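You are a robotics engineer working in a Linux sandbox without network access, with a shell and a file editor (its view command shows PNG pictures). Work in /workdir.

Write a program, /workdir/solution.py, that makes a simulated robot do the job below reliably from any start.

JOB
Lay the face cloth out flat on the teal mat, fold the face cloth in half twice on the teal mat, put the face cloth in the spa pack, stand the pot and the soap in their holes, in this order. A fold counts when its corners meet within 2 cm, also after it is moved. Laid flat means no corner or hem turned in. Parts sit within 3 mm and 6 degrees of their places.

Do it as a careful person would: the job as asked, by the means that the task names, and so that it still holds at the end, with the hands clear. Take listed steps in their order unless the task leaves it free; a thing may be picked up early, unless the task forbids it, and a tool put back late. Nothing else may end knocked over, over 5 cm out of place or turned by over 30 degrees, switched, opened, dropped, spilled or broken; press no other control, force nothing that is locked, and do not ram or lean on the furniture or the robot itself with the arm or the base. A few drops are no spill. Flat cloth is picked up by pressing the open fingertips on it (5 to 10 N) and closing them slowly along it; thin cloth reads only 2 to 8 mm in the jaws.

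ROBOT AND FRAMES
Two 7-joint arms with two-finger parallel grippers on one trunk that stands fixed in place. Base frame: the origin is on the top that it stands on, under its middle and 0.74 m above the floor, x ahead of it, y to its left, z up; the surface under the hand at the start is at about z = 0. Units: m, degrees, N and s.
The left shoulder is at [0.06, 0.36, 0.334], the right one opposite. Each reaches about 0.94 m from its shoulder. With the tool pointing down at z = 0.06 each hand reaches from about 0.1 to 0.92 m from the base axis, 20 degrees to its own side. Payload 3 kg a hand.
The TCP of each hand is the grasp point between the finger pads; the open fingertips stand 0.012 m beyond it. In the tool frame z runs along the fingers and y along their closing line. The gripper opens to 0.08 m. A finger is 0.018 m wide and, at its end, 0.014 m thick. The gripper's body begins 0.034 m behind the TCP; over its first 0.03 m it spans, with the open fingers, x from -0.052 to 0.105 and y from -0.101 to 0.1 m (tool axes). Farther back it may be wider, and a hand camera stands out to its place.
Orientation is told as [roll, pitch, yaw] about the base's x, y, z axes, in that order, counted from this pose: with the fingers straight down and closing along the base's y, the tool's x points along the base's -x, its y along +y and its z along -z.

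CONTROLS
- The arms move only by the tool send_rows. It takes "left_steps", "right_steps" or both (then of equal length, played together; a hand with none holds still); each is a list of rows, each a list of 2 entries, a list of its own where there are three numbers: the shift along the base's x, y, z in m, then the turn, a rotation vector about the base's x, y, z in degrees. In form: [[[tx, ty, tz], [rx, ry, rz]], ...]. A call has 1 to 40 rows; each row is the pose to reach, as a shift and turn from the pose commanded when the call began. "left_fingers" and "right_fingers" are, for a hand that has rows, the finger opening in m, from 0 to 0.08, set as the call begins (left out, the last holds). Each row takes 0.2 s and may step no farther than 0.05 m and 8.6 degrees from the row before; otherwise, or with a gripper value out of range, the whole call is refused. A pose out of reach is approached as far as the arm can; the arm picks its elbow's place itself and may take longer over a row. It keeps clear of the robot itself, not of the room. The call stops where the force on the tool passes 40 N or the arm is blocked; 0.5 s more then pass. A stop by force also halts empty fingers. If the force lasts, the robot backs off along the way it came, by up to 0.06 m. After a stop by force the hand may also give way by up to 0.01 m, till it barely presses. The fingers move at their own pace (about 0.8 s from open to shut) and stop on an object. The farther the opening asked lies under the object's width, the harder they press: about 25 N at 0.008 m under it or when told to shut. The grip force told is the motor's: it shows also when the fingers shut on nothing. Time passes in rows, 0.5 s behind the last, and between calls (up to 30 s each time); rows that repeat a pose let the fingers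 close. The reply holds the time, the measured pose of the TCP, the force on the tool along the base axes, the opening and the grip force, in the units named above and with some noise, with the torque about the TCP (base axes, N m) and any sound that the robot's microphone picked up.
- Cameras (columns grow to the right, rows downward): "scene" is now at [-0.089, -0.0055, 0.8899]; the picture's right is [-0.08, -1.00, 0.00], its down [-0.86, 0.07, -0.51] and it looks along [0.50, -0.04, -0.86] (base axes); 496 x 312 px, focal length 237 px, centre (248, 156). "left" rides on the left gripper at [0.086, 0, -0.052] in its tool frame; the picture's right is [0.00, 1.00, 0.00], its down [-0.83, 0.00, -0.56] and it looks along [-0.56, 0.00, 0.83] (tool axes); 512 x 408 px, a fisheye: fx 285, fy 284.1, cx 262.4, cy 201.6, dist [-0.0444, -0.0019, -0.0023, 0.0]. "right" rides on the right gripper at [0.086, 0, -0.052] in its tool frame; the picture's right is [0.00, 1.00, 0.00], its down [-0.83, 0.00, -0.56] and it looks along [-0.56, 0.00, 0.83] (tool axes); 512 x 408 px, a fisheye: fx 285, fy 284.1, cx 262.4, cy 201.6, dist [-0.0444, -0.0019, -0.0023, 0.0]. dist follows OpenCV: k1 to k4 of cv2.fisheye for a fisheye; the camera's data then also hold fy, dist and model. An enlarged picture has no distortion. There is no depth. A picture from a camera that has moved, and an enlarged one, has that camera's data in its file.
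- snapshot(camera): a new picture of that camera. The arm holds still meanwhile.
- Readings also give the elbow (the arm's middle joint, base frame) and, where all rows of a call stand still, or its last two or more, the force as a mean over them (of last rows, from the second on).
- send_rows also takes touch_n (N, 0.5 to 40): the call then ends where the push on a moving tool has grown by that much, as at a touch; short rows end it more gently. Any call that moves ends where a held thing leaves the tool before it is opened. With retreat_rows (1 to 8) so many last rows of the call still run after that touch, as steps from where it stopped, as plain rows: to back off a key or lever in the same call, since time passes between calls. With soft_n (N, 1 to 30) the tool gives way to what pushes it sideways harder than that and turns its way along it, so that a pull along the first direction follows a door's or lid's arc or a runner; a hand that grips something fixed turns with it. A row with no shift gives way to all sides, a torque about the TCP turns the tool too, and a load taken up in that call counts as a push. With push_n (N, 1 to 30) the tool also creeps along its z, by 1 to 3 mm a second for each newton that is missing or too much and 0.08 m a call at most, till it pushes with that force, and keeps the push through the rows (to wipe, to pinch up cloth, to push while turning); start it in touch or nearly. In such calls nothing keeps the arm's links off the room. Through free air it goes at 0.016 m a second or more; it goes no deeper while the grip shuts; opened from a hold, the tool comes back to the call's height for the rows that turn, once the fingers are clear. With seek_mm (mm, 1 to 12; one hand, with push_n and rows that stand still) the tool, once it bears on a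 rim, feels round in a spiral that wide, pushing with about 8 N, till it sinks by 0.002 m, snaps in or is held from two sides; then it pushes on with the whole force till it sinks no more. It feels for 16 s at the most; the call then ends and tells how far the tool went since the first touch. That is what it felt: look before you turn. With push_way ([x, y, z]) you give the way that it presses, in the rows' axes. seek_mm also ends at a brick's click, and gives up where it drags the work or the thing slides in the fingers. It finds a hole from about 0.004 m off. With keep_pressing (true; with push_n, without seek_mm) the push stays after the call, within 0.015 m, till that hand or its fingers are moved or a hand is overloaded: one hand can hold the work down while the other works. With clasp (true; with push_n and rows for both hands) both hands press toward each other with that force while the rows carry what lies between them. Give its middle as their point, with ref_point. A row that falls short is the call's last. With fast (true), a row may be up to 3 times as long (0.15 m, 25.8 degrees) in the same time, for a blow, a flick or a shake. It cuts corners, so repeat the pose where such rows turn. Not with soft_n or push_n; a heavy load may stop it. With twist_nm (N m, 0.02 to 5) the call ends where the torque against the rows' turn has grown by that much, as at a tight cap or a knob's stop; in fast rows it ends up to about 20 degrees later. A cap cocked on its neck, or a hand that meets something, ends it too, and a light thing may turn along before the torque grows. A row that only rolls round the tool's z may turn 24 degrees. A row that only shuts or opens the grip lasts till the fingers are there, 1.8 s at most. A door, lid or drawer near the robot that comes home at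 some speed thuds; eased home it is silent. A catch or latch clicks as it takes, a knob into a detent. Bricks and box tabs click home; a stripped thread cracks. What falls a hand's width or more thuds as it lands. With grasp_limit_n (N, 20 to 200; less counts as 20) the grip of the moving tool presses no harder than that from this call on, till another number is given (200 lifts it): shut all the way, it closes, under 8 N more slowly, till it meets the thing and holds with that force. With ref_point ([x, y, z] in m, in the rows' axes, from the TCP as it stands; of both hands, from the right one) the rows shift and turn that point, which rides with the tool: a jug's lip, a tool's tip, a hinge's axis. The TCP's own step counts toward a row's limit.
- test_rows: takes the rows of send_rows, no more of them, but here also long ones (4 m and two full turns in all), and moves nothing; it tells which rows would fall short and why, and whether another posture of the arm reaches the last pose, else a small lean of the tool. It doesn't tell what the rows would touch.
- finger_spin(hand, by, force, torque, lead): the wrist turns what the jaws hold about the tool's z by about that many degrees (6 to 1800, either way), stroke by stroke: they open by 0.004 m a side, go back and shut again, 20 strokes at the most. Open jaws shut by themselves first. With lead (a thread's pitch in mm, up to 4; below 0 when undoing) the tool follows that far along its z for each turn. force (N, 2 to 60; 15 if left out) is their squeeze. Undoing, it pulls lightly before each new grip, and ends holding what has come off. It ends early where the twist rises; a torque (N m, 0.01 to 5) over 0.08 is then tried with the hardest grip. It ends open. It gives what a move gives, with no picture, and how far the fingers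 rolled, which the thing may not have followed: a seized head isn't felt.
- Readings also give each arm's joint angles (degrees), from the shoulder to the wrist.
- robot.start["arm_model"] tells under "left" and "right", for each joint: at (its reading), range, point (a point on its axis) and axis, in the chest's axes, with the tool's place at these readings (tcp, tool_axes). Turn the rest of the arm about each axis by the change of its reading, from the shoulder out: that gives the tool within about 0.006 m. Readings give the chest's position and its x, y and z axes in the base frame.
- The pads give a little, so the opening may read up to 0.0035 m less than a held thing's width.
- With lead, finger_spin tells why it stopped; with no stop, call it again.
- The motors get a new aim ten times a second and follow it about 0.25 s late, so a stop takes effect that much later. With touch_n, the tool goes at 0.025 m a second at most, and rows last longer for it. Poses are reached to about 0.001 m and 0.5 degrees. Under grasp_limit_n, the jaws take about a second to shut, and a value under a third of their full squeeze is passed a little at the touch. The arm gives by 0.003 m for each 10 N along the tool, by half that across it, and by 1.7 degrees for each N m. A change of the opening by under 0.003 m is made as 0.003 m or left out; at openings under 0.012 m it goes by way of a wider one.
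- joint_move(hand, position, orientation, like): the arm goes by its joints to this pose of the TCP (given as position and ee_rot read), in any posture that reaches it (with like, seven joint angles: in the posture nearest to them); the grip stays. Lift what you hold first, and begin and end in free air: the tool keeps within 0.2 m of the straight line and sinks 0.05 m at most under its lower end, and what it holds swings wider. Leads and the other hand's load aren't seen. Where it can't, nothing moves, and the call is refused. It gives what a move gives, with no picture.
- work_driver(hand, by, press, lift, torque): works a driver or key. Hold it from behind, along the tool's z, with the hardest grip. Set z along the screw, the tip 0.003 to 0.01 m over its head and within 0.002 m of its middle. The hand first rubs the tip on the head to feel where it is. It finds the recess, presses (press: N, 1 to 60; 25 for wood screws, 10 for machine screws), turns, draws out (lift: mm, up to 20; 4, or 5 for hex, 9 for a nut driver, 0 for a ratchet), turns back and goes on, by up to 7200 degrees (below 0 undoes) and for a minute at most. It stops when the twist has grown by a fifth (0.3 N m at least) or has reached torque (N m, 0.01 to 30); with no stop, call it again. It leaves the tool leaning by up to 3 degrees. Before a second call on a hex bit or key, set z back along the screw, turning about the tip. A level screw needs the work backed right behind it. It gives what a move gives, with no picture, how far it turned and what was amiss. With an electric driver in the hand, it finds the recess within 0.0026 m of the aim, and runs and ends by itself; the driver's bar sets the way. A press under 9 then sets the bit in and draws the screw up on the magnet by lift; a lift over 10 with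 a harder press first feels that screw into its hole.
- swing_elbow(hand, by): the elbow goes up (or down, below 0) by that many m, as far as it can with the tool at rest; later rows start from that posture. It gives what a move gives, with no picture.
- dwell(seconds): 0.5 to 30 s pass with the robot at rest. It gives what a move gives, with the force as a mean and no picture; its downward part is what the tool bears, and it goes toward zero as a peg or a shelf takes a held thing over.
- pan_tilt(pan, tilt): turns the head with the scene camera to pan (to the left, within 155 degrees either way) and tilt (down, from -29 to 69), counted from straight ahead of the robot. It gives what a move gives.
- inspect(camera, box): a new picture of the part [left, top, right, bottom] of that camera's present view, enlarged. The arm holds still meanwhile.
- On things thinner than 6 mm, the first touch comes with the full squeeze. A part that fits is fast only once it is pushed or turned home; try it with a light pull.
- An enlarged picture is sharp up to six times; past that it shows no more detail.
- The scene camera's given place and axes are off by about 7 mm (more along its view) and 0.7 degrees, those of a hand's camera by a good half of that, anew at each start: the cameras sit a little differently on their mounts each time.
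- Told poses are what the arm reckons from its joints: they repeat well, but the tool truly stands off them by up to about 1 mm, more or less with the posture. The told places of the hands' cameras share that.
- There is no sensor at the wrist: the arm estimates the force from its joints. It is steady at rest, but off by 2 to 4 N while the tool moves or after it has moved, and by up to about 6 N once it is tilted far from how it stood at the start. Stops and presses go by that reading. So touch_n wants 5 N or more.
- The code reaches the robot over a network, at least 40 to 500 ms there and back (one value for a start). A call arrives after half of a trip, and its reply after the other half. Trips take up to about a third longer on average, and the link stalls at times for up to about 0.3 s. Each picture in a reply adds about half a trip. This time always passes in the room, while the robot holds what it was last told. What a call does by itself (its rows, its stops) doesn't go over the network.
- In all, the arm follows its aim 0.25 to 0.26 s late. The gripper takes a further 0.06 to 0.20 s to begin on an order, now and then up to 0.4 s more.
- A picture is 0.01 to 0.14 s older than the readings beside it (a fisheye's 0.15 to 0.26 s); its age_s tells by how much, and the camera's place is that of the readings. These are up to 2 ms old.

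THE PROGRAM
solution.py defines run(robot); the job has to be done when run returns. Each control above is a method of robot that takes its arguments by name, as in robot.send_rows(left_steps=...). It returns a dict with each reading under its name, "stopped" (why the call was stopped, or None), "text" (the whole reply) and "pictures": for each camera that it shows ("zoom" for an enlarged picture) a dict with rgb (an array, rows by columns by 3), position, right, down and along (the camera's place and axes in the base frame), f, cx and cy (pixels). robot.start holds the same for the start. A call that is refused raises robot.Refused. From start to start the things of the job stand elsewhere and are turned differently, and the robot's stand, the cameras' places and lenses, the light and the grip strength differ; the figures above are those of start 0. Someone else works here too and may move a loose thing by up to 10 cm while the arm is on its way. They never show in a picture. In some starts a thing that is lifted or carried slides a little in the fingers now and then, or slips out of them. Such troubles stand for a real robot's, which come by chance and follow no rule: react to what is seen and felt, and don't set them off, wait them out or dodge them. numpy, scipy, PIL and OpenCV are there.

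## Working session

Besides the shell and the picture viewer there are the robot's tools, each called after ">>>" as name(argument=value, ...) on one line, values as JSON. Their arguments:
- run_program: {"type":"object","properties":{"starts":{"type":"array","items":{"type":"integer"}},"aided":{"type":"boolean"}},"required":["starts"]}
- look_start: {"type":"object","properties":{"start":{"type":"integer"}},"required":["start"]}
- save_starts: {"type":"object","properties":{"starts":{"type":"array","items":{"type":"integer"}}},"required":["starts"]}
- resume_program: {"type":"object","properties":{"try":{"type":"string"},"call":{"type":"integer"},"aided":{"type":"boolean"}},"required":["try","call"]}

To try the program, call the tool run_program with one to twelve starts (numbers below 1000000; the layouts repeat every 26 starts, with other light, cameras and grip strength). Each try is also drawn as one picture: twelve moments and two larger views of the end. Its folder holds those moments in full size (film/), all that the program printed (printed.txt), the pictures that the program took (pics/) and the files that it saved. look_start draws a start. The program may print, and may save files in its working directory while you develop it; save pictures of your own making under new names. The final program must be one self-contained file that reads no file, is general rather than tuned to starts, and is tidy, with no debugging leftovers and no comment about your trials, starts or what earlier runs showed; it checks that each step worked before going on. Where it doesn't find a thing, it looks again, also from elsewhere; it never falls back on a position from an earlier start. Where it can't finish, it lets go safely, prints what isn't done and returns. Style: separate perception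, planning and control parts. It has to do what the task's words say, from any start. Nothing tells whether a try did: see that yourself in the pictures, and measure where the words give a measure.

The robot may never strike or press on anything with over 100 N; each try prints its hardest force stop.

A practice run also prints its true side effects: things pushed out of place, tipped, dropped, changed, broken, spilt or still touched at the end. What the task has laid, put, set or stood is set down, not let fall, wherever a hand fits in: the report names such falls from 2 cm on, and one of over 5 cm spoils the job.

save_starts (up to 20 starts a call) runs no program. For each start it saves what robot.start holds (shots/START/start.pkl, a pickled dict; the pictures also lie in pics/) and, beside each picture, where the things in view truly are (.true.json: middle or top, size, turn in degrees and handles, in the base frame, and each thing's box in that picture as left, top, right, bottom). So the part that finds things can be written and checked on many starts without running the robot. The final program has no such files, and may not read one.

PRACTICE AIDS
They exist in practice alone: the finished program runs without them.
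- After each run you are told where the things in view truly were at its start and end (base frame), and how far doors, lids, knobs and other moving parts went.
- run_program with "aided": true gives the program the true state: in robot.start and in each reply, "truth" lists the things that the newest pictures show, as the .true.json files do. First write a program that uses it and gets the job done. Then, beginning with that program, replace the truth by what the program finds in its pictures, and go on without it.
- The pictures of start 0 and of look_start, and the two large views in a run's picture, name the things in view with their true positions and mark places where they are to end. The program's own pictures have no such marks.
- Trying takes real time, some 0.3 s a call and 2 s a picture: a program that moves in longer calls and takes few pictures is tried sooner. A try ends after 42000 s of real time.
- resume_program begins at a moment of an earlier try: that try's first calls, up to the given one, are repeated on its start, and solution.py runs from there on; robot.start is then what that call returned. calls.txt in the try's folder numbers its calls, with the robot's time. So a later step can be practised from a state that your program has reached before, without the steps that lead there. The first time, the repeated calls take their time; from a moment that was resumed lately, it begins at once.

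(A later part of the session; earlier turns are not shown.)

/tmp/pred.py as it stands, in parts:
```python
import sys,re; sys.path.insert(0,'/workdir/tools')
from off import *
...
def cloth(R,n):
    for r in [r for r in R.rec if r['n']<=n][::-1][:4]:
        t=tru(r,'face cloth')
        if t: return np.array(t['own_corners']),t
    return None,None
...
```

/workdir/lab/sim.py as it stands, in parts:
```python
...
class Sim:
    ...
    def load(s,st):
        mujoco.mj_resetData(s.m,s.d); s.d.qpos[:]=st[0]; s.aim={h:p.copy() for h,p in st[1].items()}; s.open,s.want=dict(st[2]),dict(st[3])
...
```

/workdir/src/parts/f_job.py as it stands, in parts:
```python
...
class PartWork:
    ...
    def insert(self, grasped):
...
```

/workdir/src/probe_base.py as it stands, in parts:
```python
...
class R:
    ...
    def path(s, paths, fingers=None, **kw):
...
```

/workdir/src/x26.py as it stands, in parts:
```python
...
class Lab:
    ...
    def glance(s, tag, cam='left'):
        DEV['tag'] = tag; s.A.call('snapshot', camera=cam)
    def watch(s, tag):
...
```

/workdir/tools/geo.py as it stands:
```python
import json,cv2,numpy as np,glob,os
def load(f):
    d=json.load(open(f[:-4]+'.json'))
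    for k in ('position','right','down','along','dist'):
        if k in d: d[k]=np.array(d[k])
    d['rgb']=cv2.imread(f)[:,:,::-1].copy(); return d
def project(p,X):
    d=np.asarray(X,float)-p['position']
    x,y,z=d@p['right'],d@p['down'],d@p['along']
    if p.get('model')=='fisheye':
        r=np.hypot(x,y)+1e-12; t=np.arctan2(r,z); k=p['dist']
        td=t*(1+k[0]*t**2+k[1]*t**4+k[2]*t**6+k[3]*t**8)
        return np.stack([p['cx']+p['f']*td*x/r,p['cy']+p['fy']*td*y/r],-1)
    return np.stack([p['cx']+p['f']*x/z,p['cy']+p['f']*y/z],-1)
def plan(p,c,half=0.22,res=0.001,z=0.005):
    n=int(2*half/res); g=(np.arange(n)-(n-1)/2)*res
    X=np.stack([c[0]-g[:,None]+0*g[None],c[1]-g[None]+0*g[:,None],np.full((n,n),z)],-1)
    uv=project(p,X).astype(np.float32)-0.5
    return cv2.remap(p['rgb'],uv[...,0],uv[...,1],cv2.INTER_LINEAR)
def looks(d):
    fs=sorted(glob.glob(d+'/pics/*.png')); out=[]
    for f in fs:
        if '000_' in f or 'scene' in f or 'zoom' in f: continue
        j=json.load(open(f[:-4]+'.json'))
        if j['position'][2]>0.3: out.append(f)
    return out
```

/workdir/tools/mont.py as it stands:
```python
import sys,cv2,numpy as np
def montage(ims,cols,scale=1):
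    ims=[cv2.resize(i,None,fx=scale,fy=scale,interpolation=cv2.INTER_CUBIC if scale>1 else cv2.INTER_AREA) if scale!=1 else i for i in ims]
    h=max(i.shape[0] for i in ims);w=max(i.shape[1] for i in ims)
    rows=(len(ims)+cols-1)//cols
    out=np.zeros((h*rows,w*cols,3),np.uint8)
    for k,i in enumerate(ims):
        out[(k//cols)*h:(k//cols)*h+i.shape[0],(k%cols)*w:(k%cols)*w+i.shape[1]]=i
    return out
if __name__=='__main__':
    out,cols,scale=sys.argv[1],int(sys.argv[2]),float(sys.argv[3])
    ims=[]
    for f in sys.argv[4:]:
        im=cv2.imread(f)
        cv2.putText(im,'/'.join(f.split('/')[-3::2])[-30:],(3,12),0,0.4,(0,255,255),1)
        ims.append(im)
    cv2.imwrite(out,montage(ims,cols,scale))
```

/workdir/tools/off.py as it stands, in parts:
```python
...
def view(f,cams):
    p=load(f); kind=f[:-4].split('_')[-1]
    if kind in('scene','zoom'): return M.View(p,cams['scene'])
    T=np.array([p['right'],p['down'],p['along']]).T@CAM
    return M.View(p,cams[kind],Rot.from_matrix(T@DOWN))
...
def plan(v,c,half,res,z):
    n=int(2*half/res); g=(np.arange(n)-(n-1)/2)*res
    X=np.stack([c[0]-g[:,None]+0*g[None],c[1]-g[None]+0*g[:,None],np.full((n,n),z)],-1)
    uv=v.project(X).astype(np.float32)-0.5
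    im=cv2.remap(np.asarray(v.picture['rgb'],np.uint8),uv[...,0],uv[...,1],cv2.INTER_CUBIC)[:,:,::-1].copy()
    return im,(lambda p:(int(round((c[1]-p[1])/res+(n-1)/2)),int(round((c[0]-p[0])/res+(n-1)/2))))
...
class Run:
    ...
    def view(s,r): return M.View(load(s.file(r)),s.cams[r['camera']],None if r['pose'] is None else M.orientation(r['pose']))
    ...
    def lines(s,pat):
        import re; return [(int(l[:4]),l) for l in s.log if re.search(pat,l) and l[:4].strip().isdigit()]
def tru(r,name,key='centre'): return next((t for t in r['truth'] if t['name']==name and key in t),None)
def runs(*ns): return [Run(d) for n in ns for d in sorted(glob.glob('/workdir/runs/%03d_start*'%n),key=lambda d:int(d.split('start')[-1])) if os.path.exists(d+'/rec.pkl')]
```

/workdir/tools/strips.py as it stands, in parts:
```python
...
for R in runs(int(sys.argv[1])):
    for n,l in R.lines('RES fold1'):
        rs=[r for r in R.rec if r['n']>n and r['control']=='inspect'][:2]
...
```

View /workdir/view/m.png

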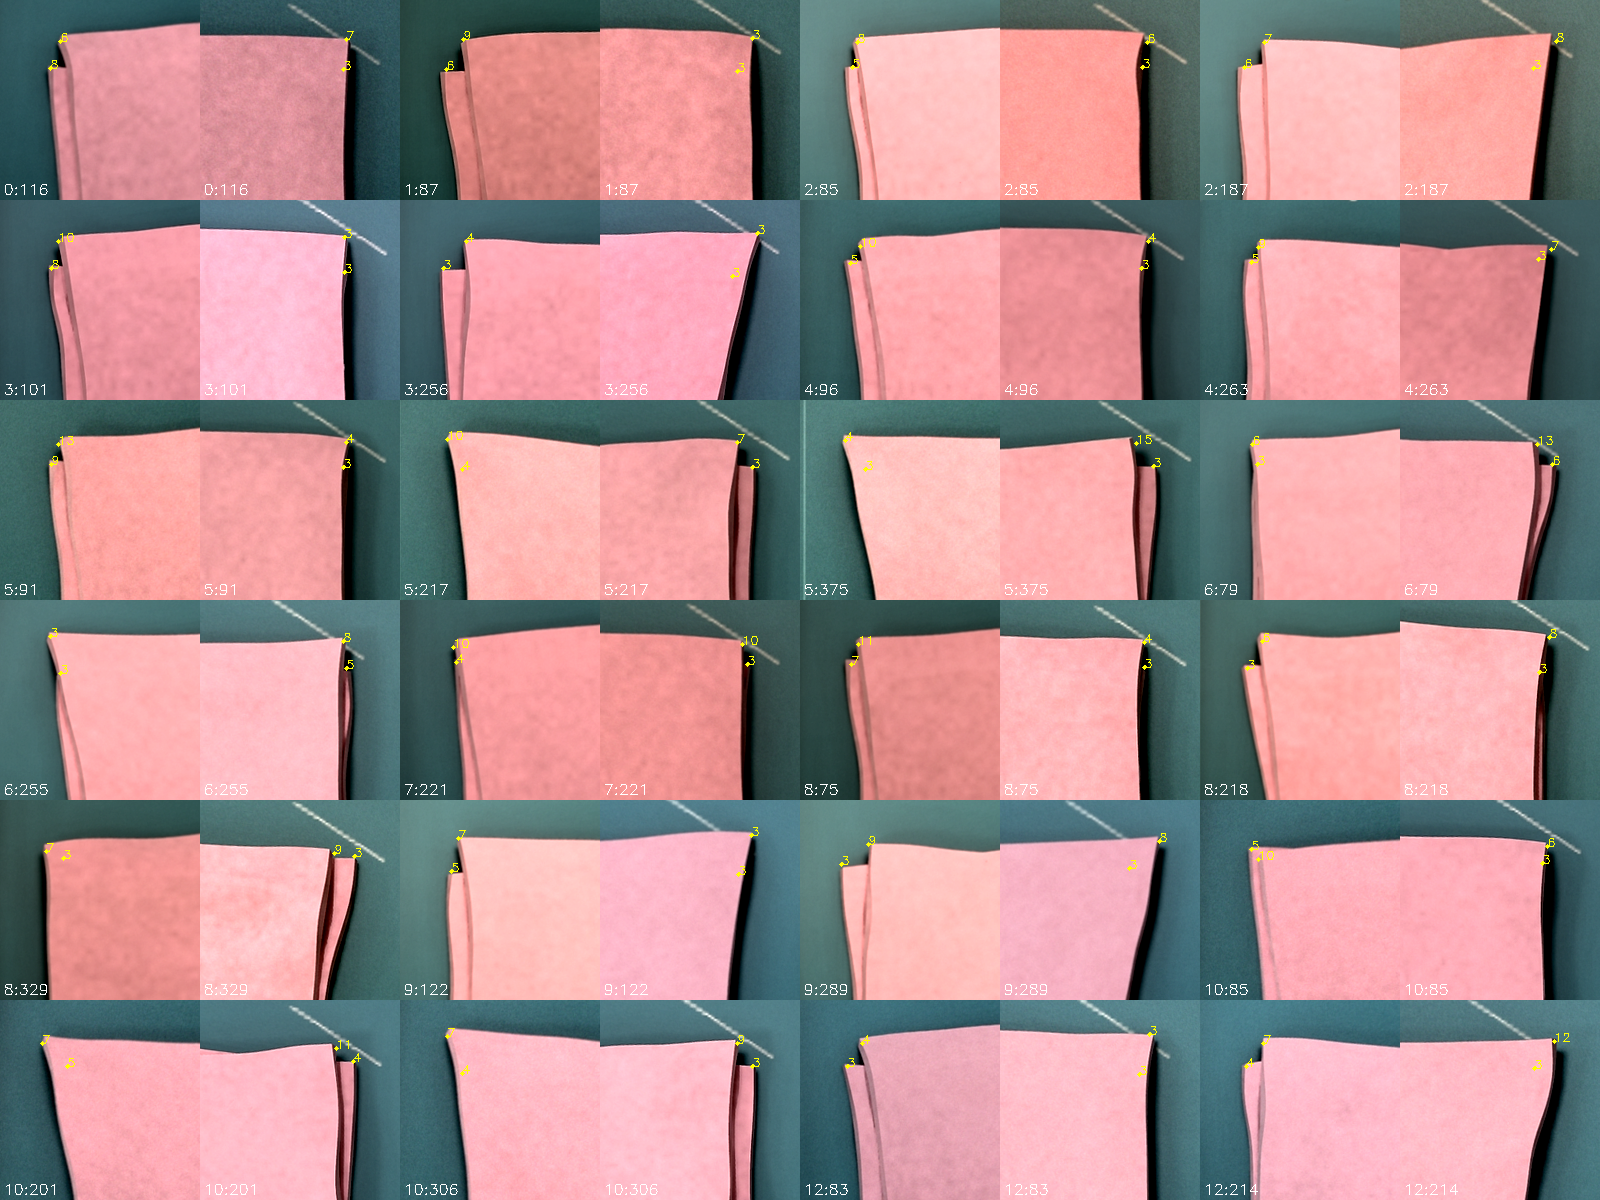

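```bash
cd /workdir; for d in runs/026_start*; do echo "== $d"; grep -h ">> lay\|>> draw_out\|cloth area\|SETBACK\|RES flat\|>> fold_once\|stretched" $d/log.txt | python3 -c "
import sys,re
o=[]
for l in sys.stdin:
    t=l[5:11].strip()
    if '>> lay_from' in l: o.append('T')
    elif '>> lay_again' in l: o.append('A')
    elif '>> draw_out' in l: o[-1]='D' if o[-1]=='A' else o[-1]+'D'
    elif 'stretched' in l: o.append('s'+l.split()[-1])
    elif 'SETBACK' in l: o.append('!'+' '.join(l.split()[3:])[:22].replace('the fingers','').replace(' ','_'))
    elif 'RES flat' in l: o.append('FLAT@%s\n  '%t)
    elif 'fold_once' in l: pass
    else:
        m=re.search(r'area (\S+)',l); n=len(re.findall(r'\], \d+\)',l)); s=re.search(r'sides (\[.*?\])',l)
        o.append('(%s c%d%s)'%(m.group(1)[:4],n,' '+s.group(1).replace(' ','') if s and float(m.group(1))>0.9 else ''))
print('  ',' '.join(o))
"; done
```

```text
== runs/026_start26
   T s244 (0.79 c4) A (0.97 c4 [295,296,300,301]) FLAT@142.4
   (0.51 c4) (0.51 c4) (0.26 c5) D sdegrees) !a_pose_is_out_of_reach (0.18 c3) D sdegrees) !a_pose_is_out_of_reach (0.25 c4) A s285 (0.51 c5) A (0.96 c4 [302,300,294,294]) FLAT@347.1
   (0.49 c4) (0.49 c4) (0.48 c4) (0.25 c4) D sdegrees) !a_pose_is_out_of_reach (0.26 c7) D st sdegrees) !a_pose_is_out_of_reach (0.33 c6) A s233 (0.74 c4) A (0.97 c4 [297,298,296,293]) FLAT@568.2
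   (0.50 c4) (0.49 c4)
== runs/026_start27
   T s287 (0.58 c4) A !_lost_their (0.36 c4) A s306 (0.65 c4) A (0.65 c4) A s303 (0.66 c4) A s232 (0.89 c4) A (0.97 c4 [298,299,299,299]) FLAT@321.9
   (0.49 c4) (0.48 c4) (0.45 c5) (0.22 c5) D (0.29 c3) D (0.41 c6) A !a_pose_is_out_of_reach !a_pose_is_out_of_reach !a_pose_is_out_of_reach (0.31 c4) A !stopped_in_row_3_(left (0.36 c5) A s304 (0.56 c4) A !_lost_their (0.51 c5) A s197 (0.74 c5) !the_cloth_does_not_lie
== runs/026_start28
   T s240 (0.76 c4) A (0.97 c4 [298,298,298,301]) FLAT@155.4
   (0.51 c4) (0.50 c4) (0.26 c4) !strip_spoilt (0.26 c4) D (0.29 c5) D (0.30 c5) A !_caught_too (0.32 c5) A s245 (0.44 c3) A s235 (0.80 c4) A (0.96 c4 [294,293,303,300]) A (0.97 c4 [303,296,297,299]) FLAT@499.8
   (0.49 c4)
== runs/026_start29
   T s285 (0.50 c5) A !_lost_their (0.40 c5) A !a_pose_is_out_of_reach !a_pose_is_out_of_reach !a_pose_is_out_of_reach (0.40 c5) A s263 (0.74 c4) A s295 (0.75 c4) A s237 !_lost_their (0.40 c6) A s259 (0.87 c5) !the_cloth_does_not_lie (0.87 c5) A (0.97 c4 [303,298,296,297]) FLAT@387.9
   (0.50 c4) (0.49 c4)
== runs/026_start30
   T s253 (0.74 c5) A (0.97 c4 [300,297,296,300]) FLAT@135.4
   (0.51 c4) (0.51 c4) !top_pair_not_caught (0.25 c4) D (0.35 c3) A s305 (0.47 c3) A s224 (0.49 c3) A s228 (0.79 c4) A s248 (0.98 c4 [298,294,301,302]) FLAT@451.6
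   (0.51 c4) (0.51 c4) (0.51 c4)
== runs/026_start31
   T s272 (0.68 c5) A s299 (0.68 c5) A (0.97 c4 [294,297,300,300]) FLAT@133.2
   (0.50 c4) (0.50 c4) (0.50 c4) !top_pair_not_caught (0.23 c4) D (0.36 c5) A s305 (0.53 c3) A (0.94 c4 [291,296,272,301]) A (0.96 c4 [302,302,294,293]) FLAT@412.5
   (0.51 c4) (0.51 c4)
== runs/026_start32
   T s286 (0.58 c4) A (0.97 c4 [299,294,298,301]) FLAT@144.5
   (0.51 c4) (0.51 c4) (0.26 c5) D (0.25 c5) A s232 (0.77 c4) A (0.97 c4 [300,296,298,299]) FLAT@363.3
   (0.51 c4) (0.30 c5) !strip_spoilt
== runs/026_start33
   T !stopped_in_row_7_(left (0.42 c8) T s286 (0.67 c4) A s245 (0.87 c4) A (0.96 c4 [304,298,296,296]) FLAT@205.7
   (0.49 c4) (0.26 c5) D (0.38 c5) A s275 (0.82 c4) A (0.98 c4 [301,296,299,298]) FLAT@355.9
   (0.49 c4) (0.48 c4) (0.24 c6) D (0.36 c5) A s235 (0.77 c4) A (0.97 c4 [294,294,300,296]) FLAT@514.0
   (0.49 c4) (0.49 c4) (0.49 c4)
== runs/026_start34
   T s283 (0.75 c4) A (0.97 c4 [299,297,297,302]) FLAT@111.0
   (0.51 c4) (0.50 c4) !top_pair_not_caught (0.23 c5) D (0.31 c4) A s230 (0.56 c4) A !_lost_their (0.49 c4) A s268 (0.95 c4 [296,295,302,297]) A (0.97 c4 [303,299,299,296]) FLAT@406.9
   (0.49 c4) (0.49 c4) (0.50 c4) (0.44 c5) (0.46 c4)
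== runs/026_start35
   T s246 (0.74 c4) A s246 (0.82 c4) A (0.97 c4 [301,296,296,302]) FLAT@169.9
   (0.50 c4) !stopped_in_row_3_(left (0.34 c4) A s250 (0.34 c4) A s232 (0.34 c4) A s230 (0.34 c4) A s227 (0.36 c4) A s250 (0.40 c4) A s246 (0.49 c4) A (0.75 c4) !the_cloth_does_not_lie
== runs/026_start36
   T s239 (0.81 c4) A (0.97 c4 [298,295,299,301]) FLAT@160.1
   (0.51 c4) (0.44 c4) !strip_spoilt (0.44 c4) A (0.98 c4 [298,302,300,296]) FLAT@264.0
   (0.51 c4) (0.27 c5) D (0.30 c4) A s201 (0.32 c3) A s256 (0.74 c4) A (0.97 c4 [300,296,296,299]) FLAT@477.7
   (0.49 c4) (0.46 c5) !one_layer
== runs/026_start38
   T s249 (0.78 c4) A (0.98 c4 [297,297,300,301]) FLAT@145.9
   (0.51 c4) !top_pair_not_caught (0.24 c4) D (0.38 c7) A (0.63 c5) A (0.98 c4 [299,300,298,296]) FLAT@342.3
   (0.49 c4) (0.47 c5) (0.25 c5) D (0.30 c5) A s306 (0.43 c5) A s236 (0.95 c4 [295,285,303,299]) A (0.98 c4 [301,297,299,298]) FLAT@539.3
   (0.48 c4) (0.47 c4) (0.45 c4)
```

```bash
cd /workdir; cat > /tmp/b.py <<'E'
import sys; sys.path.insert(0,'/workdir/tools')
from off import *
ims=[]
for R in runs(22):
    for n,l in R.lines('RES fold1'):
        if (R.start,n) not in ((6,79),(3,256),(8,218),(9,289),(5,375),(1,87),(8,75),(12,214)): continue
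        rs=[r for r in R.rec if r['n']<=n and r['control']=='snapshot'][-2:]
        t=tru(rs[-1],'face cloth'); c=np.array(t['centre'][:2])
        im,px=plan(R.view(rs[0]),c,0.18,0.0009,0.008); im=np.clip((im.astype(float)-60)*1.45,0,255).astype(np.uint8)[80:-80]
        cv2.putText(im,'%d:%d top %d'%(R.start,n,t['top_z']*1000),(3,14),0,0.5,(255,255,255),1); ims.append(im)
k=4; ims+=[np.zeros_like(ims[0])]*(-len(ims)%k)
cv2.imwrite('/workdir/view/m.png',np.vstack([np.hstack(ims[i:i+k]) for i in range(0,len(ims),k)]))
E
python3 /tmp/b.py; cat /tmp/pred.py | head -50
```

```text
import sys,re; sys.path.insert(0,'/workdir/tools')
from off import *
mm=lambda v:np.round(np.asarray(v)*1000).astype(int).tolist()
def cloth(R,n):
    for r in [r for r in R.rec if r['n']<=n][::-1][:4]:
        t=tru(r,'face cloth')
        if t: return np.array(t['own_corners']),t
    return None,None
rows=[];ims=[]
for R in runs(21,22,26):
    flat=None
    for n,l in R.lines('RES (flat|fold1)| pinch l.* r |VAR tilt'):
        if 'RES flat' in l:
            flat,_=cloth(R,n); d=flat[:,:2]-flat[:,:2].mean(0); f=lambda a,b:int(np.argmax(d@(a,b))); order=[f(-1,-1),f(1,-1),f(1,1),f(-1,1)]; g=None; tilt=0; nf=n
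        elif flat is None: continue
        elif 'VAR tilt' in l: tilt=int(l.split()[-1])
        elif 'pinch' in l: g=np.array([list(map(int,m)) for m in re.findall(r'\[(-?\d+), (-?\d+), -?\d+\]',l)])/1000; w=re.findall(r'w(\d+\.\d)',l)
        elif g is not None:
            c,t=cloth(R,n); ay=M.direction(g[0]-g[1]); ax=-M.left_of(ay); A=np.array([ax,ay])
            br,tr,tl,bl=(flat[order,:2]-g.mean(0))@A.T
            pl=(-bl[0]-tl[0],bl[1]-tl[1]); pr=(-br[0]-tr[0],br[1]-tr[1])
            q=c[order,:2]; ay=M.direction(q[2]+q[3]-q[0]-q[1]); A=np.array([-M.left_of(ay),ay])
            rows.append((''.join(map(str,order)),R.d[-12:].split('/')[-1][:3],R.start,tilt,mm(pl),mm(pr),mm(A@(q[3]-q[2])),mm(A@(q[0]-q[1])),round(t['top_z']*1000),mm([tl[0]-bl[0],tr[0]-br[0],bl[1]-br[1],tl[1]-tr[1]]),w)); flat=None
for r in sorted(rows): print(re.sub(', ',',','%s %s %2d t%2d pred %s %s got %s %s top %d sides %s %s'%(r[:-1]+('/'.join(r[-1]),))))
```

View /workdir/view/m.png

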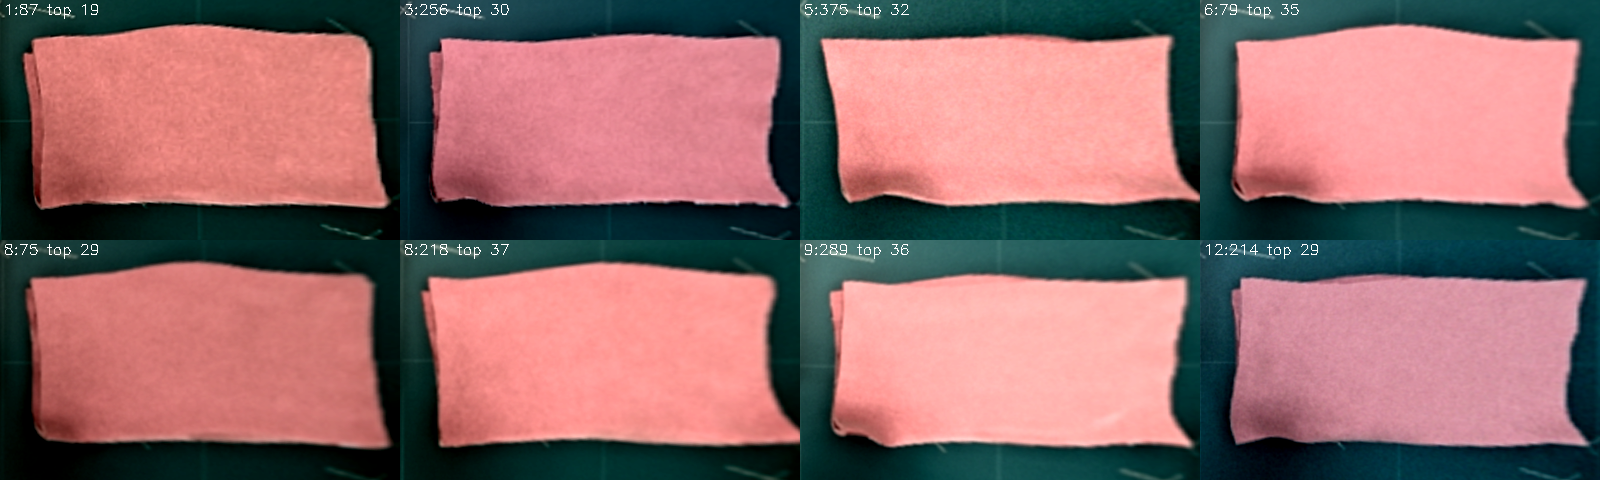

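```bash
cd /workdir; grep -h -B7 -A3 "SETBACK stopped" runs/026_start{27,33,35}/log.txt | cut -c1-230; echo; grep -h -B6 "SETBACK a pose" runs/026_start{27,29}/log.txt | cut -c1-230 | head -50; python3 - <<'E'
import pickle,numpy as np
s=pickle.load(open('/workdir/shots/0/start.pkl','rb')); m=s['arm_model']['left']
print(m.keys() if isinstance(m,dict) else m)
for j in m['joints']: print(j)
print(m['tcp'])
E
```

```text
 274  534.7 >> drape
 275  539.2 carried l w3.9 g39
 281  549.3 cloth area 0.315 corners [([636, -99], 118), ([649, -59], 108), ([607, 16], 108), ([339, 5], 78)]  TRUE open 0.36 top 51 c0-c3 [165, -85, 0] c1-c2 [169, -91, 6]
 281  549.3 >> lay_again
 288  569.6 gather l [371, -4, 21] w3.4 g6 r [593, -6, 21] w4.3 g33
 288  569.6 pinch l [371, -4, 21] w3.4 g6 r [593, -6, 21] w4.3 g33
 289  571.9    TXT send_rows stopped in row 3 (left hand): the held thing left the tool; the commanded pose is now the measured one
 289  571.9 SETBACK stopped in row 3 (left hand): the held thing left the tool; the commanded pose is now the measured one
 291  578.0 >> drape
 292  584.9 carried r w3.9 g32
 298  595.5 cloth area 0.369 corners [([656, -55], 83), ([610, 80], 96), ([523, 114], 104), ([346, -9], 89), ([424, -67], 129)]  TRUE open 0.41 top 29 c0-c3 [-171, 137, -3] c1-c2 [-171, -102, -3]
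--
   0    0.0 >> survey
  13   15.0 mat [499.4, -9.8] -0.3 z0.0 {'name': 'teal mat', 'top': [0.5, -0.01, 0.0], 'size': [0.39, 0.39], 'yaw': 90.0}
  23   32.2 pack [577.6, 336.4] 90.8 z0.0 TRUE [578, 337] 91.0 tilt 0 foot 0.0
  23   32.2 >> lay_from_tray
  28   39.8 tray [468.8, -229.5] 117.0 z0.0 True TRUE [470, -231] 117.0 tilt 0 foot 0.0
  32   53.8    TXT send_rows stopped in row 7 (left hand): the force on the tool passed its limit at 40 N (the readings are from after the stop); the commanded pose is now the measured one
  32   53.8 SETBACK stopped in row 7 (left hand): the force on the tool passed its limit at 40 N (the readings are from after the stop); the commanded pose is now the measured one
  41   65.2 cloth area 0.424 corners [([616, -329], 112), ([621, -295], 137), ([589, -231], 148), ([557, -179], 90), ([524, -160], 36), ([356, -251], 85), ([398, -346], 134), ([439, -414], 89)]  TRUE open 0.40 top 48 c0-c3 [81, -1
  41   65.2 >> lay_from_tray
  47   71.0 tray [492.8, -285.5] 115.5 z0.0 True TRUE [494, -287] 117.0 tilt 0 foot 0.0
--
  95  182.5 carried l w4.3 g28 r w4.5 g28
 101  189.9 cloth area 0.504 corners [([577, -154], 90), ([572, 149], 90), ([423, 139], 90), ([422, -159], 88)]  TRUE open 0.53 top 17 c0-c3 [-2, 2, -6] c1-c2 [-7, 2, -3]
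 101  189.9 RES fold1 size [308, 161] area 0.500 ledge x+ 0 y- 0 y+ 4 w [149, 151] TRUE open 0.53 top 17 c0-c3 [-2, 2, -6] c1-c2 [-7, 2, -3]
 103  189.9 STR hang     order 1230 top 17 left [-2, 2] right [-7, 2] yaw 0 len [302, 302]
 109  205.8 gather l [544, 118, 19] w3.3 g4 r [544, -125, 20] w3.7 g28
 109  205.8 VAR trim L 10 open 26 push 8 lift 30 gain 1.0 w [3.3 3.7] shift [[-2, -8], [-7, -8]]
 110  207.0    TXT send_rows stopped in row 3 (left hand): the held thing left the tool; the commanded pose is now the measured one
 110  207.0 SETBACK stopped in row 3 (left hand): the held thing left the tool; the commanded pose is now the measured one
 112  212.9 >> drape
 113  217.0 carried r w3.3 g28
 119  226.9 cloth area 0.341 corners [([595, -80], 90), ([628, -21], 138), ([622, 63], 107), ([343, -42], 63)]  TRUE open 0.37 top 39 c0-c3 [1, 33, -23] c1-c2 [251, -32, 2]

 251  490.5 carried l w3.6 g38
 257  500.4 cloth area 0.412 corners [([471, -109], 75), ([592, -77], 88), ([623, -14], 100), ([556, 108], 87), ([336, -2], 128), ([386, -44], 127)]  TRUE open 0.45 top 56 c0-c3 [82, -132, -9] c1-c2 [58, -198, 0]
 257  500.4 >> lay_again
 265  520.0 gather l [524, 91, 19] w4.3 g23 r [480, -73, 17] w0.0 g23
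 268  526.1    TXT send_rows right hand out of reach, approached as far as the arm can: row 1 (row 1: the arm would meet the other arm; short by 0.01 m and 0.0 degrees)
 269  527.4    TXT send_rows right hand out of reach, approached as far as the arm can: row 2 (row 2: the arm would meet the other arm; short by 0.004 m and 0.0 degrees)
 269  527.4 SETBACK a pose is out of reach
 271  529.5    TXT send_rows right hand out of reach, approached as far as the arm can: row 1 (row 1: the arm would meet the other arm; short by 0.003 m and 0.0 degrees)
 271  529.5 SETBACK a pose is out of reach
 271  529.5 >> unwind
 272  530.6    TXT send_rows right hand out of reach, approached as far as the arm can: row 1 (row 1: the arm would meet the other arm; short by 0.035 m and 0.0 degrees)
 272  530.6 SETBACK a pose is out of reach
--
  79  164.5 >> drape
  80  167.4 carried r w5.1 g36
  86  177.3 cloth area 0.404 corners [([531, -76], 120), ([623, -27], 98), ([622, 7], 99), ([616, 103], 78), ([350, -7], 74)]  TRUE open 0.44 top 42 c0-c3 [-6, 96, -5] c1-c2 [-145, 32, 2]
  86  177.3 >> lay_again
  87  177.3    TXT test_rows left hand would fall short: row 8 (row 8: the arm would meet the other arm; short by 0.09 m and 32.0 degrees; another posture of the arm reaches the last pose)
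  89  181.0    TXT send_rows left hand out of reach, approached as far as the arm can: row 6 (row 6: the arm would meet the other arm; short by 0.014 m and 4.0 degrees)
  89  181.0 SETBACK a pose is out of reach
  89  181.0 >> unwind
  91  185.4 >> unwind
  94  195.4    TXT send_rows left hand out of reach, approached as far as the arm can: row 20 (row 20: the arm would meet the other arm; short by 0.017 m and 0.0 degrees)
  94  195.4 SETBACK a pose is out of reach
  95  196.8    TXT send_rows left hand out of reach, approached as far as the arm can: row 1 (row 1: the arm would meet the other arm; short by 0.016 m and 5.0 degrees)
  95  196.8 SETBACK a pose is out of reach
dict_keys(['at', 'range', 'point', 'axis', 'slides', 'tcp', 'tool_axes'])Traceback (most recent call last):
  File "<stdin>", line 4, in <module>
KeyError: 'joints'
```

```bash
cd /workdir; python3 - <<'E'
import pickle,numpy as np
s=pickle.load(open('/workdir/shots/0/start.pkl','rb')); m=s['arm_model']['left']
for k in ('at','range','point','axis','tcp'): print(k,np.round(m[k],3).tolist())
E
sed -n 1,40p runs/026_start33/calls.txt | cut -c1-260 | sed -n 28,34p; grep -h "tray \|pushed\|hardest" runs/026_start33/log.txt runs/026_start33/printed.txt | cut -c1-160 | head; grep -l "40 N" runs/02[126]_start*/log.txt; ls runs/026_start33/film runs/026_start33/pics | head -40
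```

```text
at [12.29, 0.51, 4.62, 131.39, -0.05, 48.11, 16.96]
range [[-164.0, 164.0], [-99.0, 99.0], [-164.0, 164.0], [6.0, 174.0], [-164.0, 164.0], [-33.0, 179.0], [-209.0, 119.0]]
point [[0.06, 0.36, 0.0], [0.06, 0.36, 0.0], [0.063, 0.359, 0.316], [0.142, 0.335, 0.315], [0.468, 0.236, 0.12], [0.468, 0.236, 0.12], [0.552, 0.21, 0.013]]
axis [[0.0, 0.0, -1.0], [0.213, 0.977, 0.0], [-0.009, 0.002, -1.0], [0.291, 0.957, -0.001], [-0.712, 0.217, 0.668], [0.292, 0.957, 0.0], [0.0, 0.0, 1.0]]
tcp [0.552, 0.21, -0.087]
28 40.1 s snapshot
29 43.6 s send_rows
30 48.7 s send_rows
31 51.6 s send_rows
32 53.8 s send_rows
33 56.8 s send_rows
34 58.0 s dwell
  28   39.8 tray [468.8, -229.5] 117.0 z0.0 True TRUE [470, -231] 117.0 tilt 0 foot 0.0
  47   71.0 tray [492.8, -285.5] 115.5 z0.0 True TRUE [494, -287] 117.0 tilt 0 foot 0.0
  55   95.4 tray [511.1, -323.7] 115.5 z0.0 True TRUE [510, -325] 116.0 tilt 0 foot 0.0
runs/022_start12/log.txt
runs/026_start33/log.txt
runs/026_start33/film:
00_0s.png
01_16s.png
02_49s.png
03_71s.png
04_105s.png
05_152s.png
06_196s.png
07_273s.png
08_342s.png
09_426s.png
10_588s.png
11_644s.png

runs/026_start33/pics:
000_left.json
000_left.png
000_right.json
000_right.png
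000_scene.json
000_scene.png
001_scene.json
001_scene.png
004_left.json
004_left.png
005_right.json
005_right.png
009_left.json
009_left.png
010_right.json
010_right.png
014_left.json
014_left.png
015_right.json
015_right.png
016_scene.json
016_scene.png
020_scene.json
020_scene.png
023_left.json
```

```bash
cd /workdir; grep -h -B4 -A2 "passed its limit" runs/022_start12/log.txt | cut -c1-200; grep -h " tray \[" runs/02[126]_start7/log.txt runs/02[12]_start12/log.txt runs/026_start38/log.txt| cut -c1-130; python3 - <<'E'
import cv2,numpy as np
a=[cv2.resize(cv2.imread('/workdir/runs/026_start33/'+f),(800,520)) for f in ('film/02_49s.png','film/03_71s.png')]
cv2.imwrite('/workdir/view/m.png',np.hstack(a))
E
```

```text
 416  796.7    TXT send_rows the left tool went since the first touch: [0.0008, -0.0001, -0.0075]
 416  796.7    TXT send_rows stopped in row 3 (left hand): it sank and bears again, or is held from two sides; the commanded pose is now the measured one
 417  797.9 felt True 41.2 torque [0.05, 0.07, -0.05]
 418  800.3 rubbed
 419  801.6    TXT send_rows stopped in row 1 (left hand): the force on the tool passed its limit at 40 N (the readings are from after the stop); the commanded pose is now the measured one
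 419  801.6 felt True 35.3 torque [0.27, 0.18, -0.06]
 421  804.5 >> is_seated
  18   25.6 tray [469.9, -230.1] 117.0 z0.0 True TRUE [470, -231] 117.0 tilt 0 foot 0.0
  25   46.3 tray [508.0, -320.7] 117.0 z0.0 True TRUE [508, -321] 117.0 tilt 0 foot 0.0
  32   66.5 tray [510.5, -322.7] 117.0 z0.0 True TRUE [510, -325] 117.0 tilt 0 foot 0.0
 199  341.2 tray [510.5, -322.7] 117.0 z0.0 False TRUE [510, -324] 117.0 tilt 0 foot 0.0
 206  361.8 tray [469.9, -232.1] 117.0 z0.0 False TRUE [468, -235] 117.0 tilt 0 foot 0.0
  23   32.4 tray [471.5, -230.0] 117.0 z0.0 True TRUE [470, -231] 117.0 tilt 0 foot 0.0
  31   55.3 tray [511.3, -321.5] 117.0 z0.0 True TRUE [512, -322] 117.0 tilt 0 foot 0.0
 461  770.5 tray [513.3, -319.5] 117.0 z0.0 False TRUE [512, -322] 117.0 tilt 0 foot 0.0
 469  793.8 tray [469.5, -230.0] 117.0 z0.0 False TRUE [468, -231] 117.0 tilt 0 foot 0.0
  18   32.0 tray [361.2, -244.8] 63.0 z0.0 True TRUE [361, -245] 63.0 tilt 0 foot 0.0
  25   54.2 tray [333.6, -320.7] 61.5 z0.0 True TRUE [334, -321] 63.0 tilt 0 foot 0.0
  32   75.3 tray [329.5, -328.0] 61.5 z0.0 True TRUE [330, -328] 62.0 tilt 0 foot 0.0
  46  110.0 tray [329.5, -328.0] 61.5 z0.0 True TRUE [330, -328] 62.0 tilt 0 foot 0.0
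 203  388.2 tray [331.5, -326.0] 61.5 z0.0 False TRUE [330, -328] 62.0 tilt 0 foot 0.0
 210  409.6 tray [367.2, -248.8] 61.5 z0.0 False TRUE [365, -250] 61.0 tilt 0 foot 0.0
  23   38.2 tray [362.9, -245.4] 63.0 z0.0 True TRUE [361, -245] 63.0 tilt 0 foot 0.0
  31   62.1 tray [333.1, -324.3] 63.0 z0.0 True TRUE [333, -326] 63.0 tilt 0 foot 0.0
 431  820.0 tray [333.1, -324.3] 63.0 z0.0 False TRUE [333, -326] 63.0 tilt 0 foot 0.0
 439  845.1 tray [368.9, -247.4] 63.0 z0.0 False TRUE [368, -249] 63.0 tilt 0 foot 0.0
  23   31.7 tray [362.5, -245.5] 63.0 z0.0 True TRUE [361, -245] 63.0 tilt 0 foot 0.0
  31   53.5 tray [334.7, -324.5] 64.5 z0.0 True TRUE [333, -325] 63.0 tilt 0 foot 0.0
```

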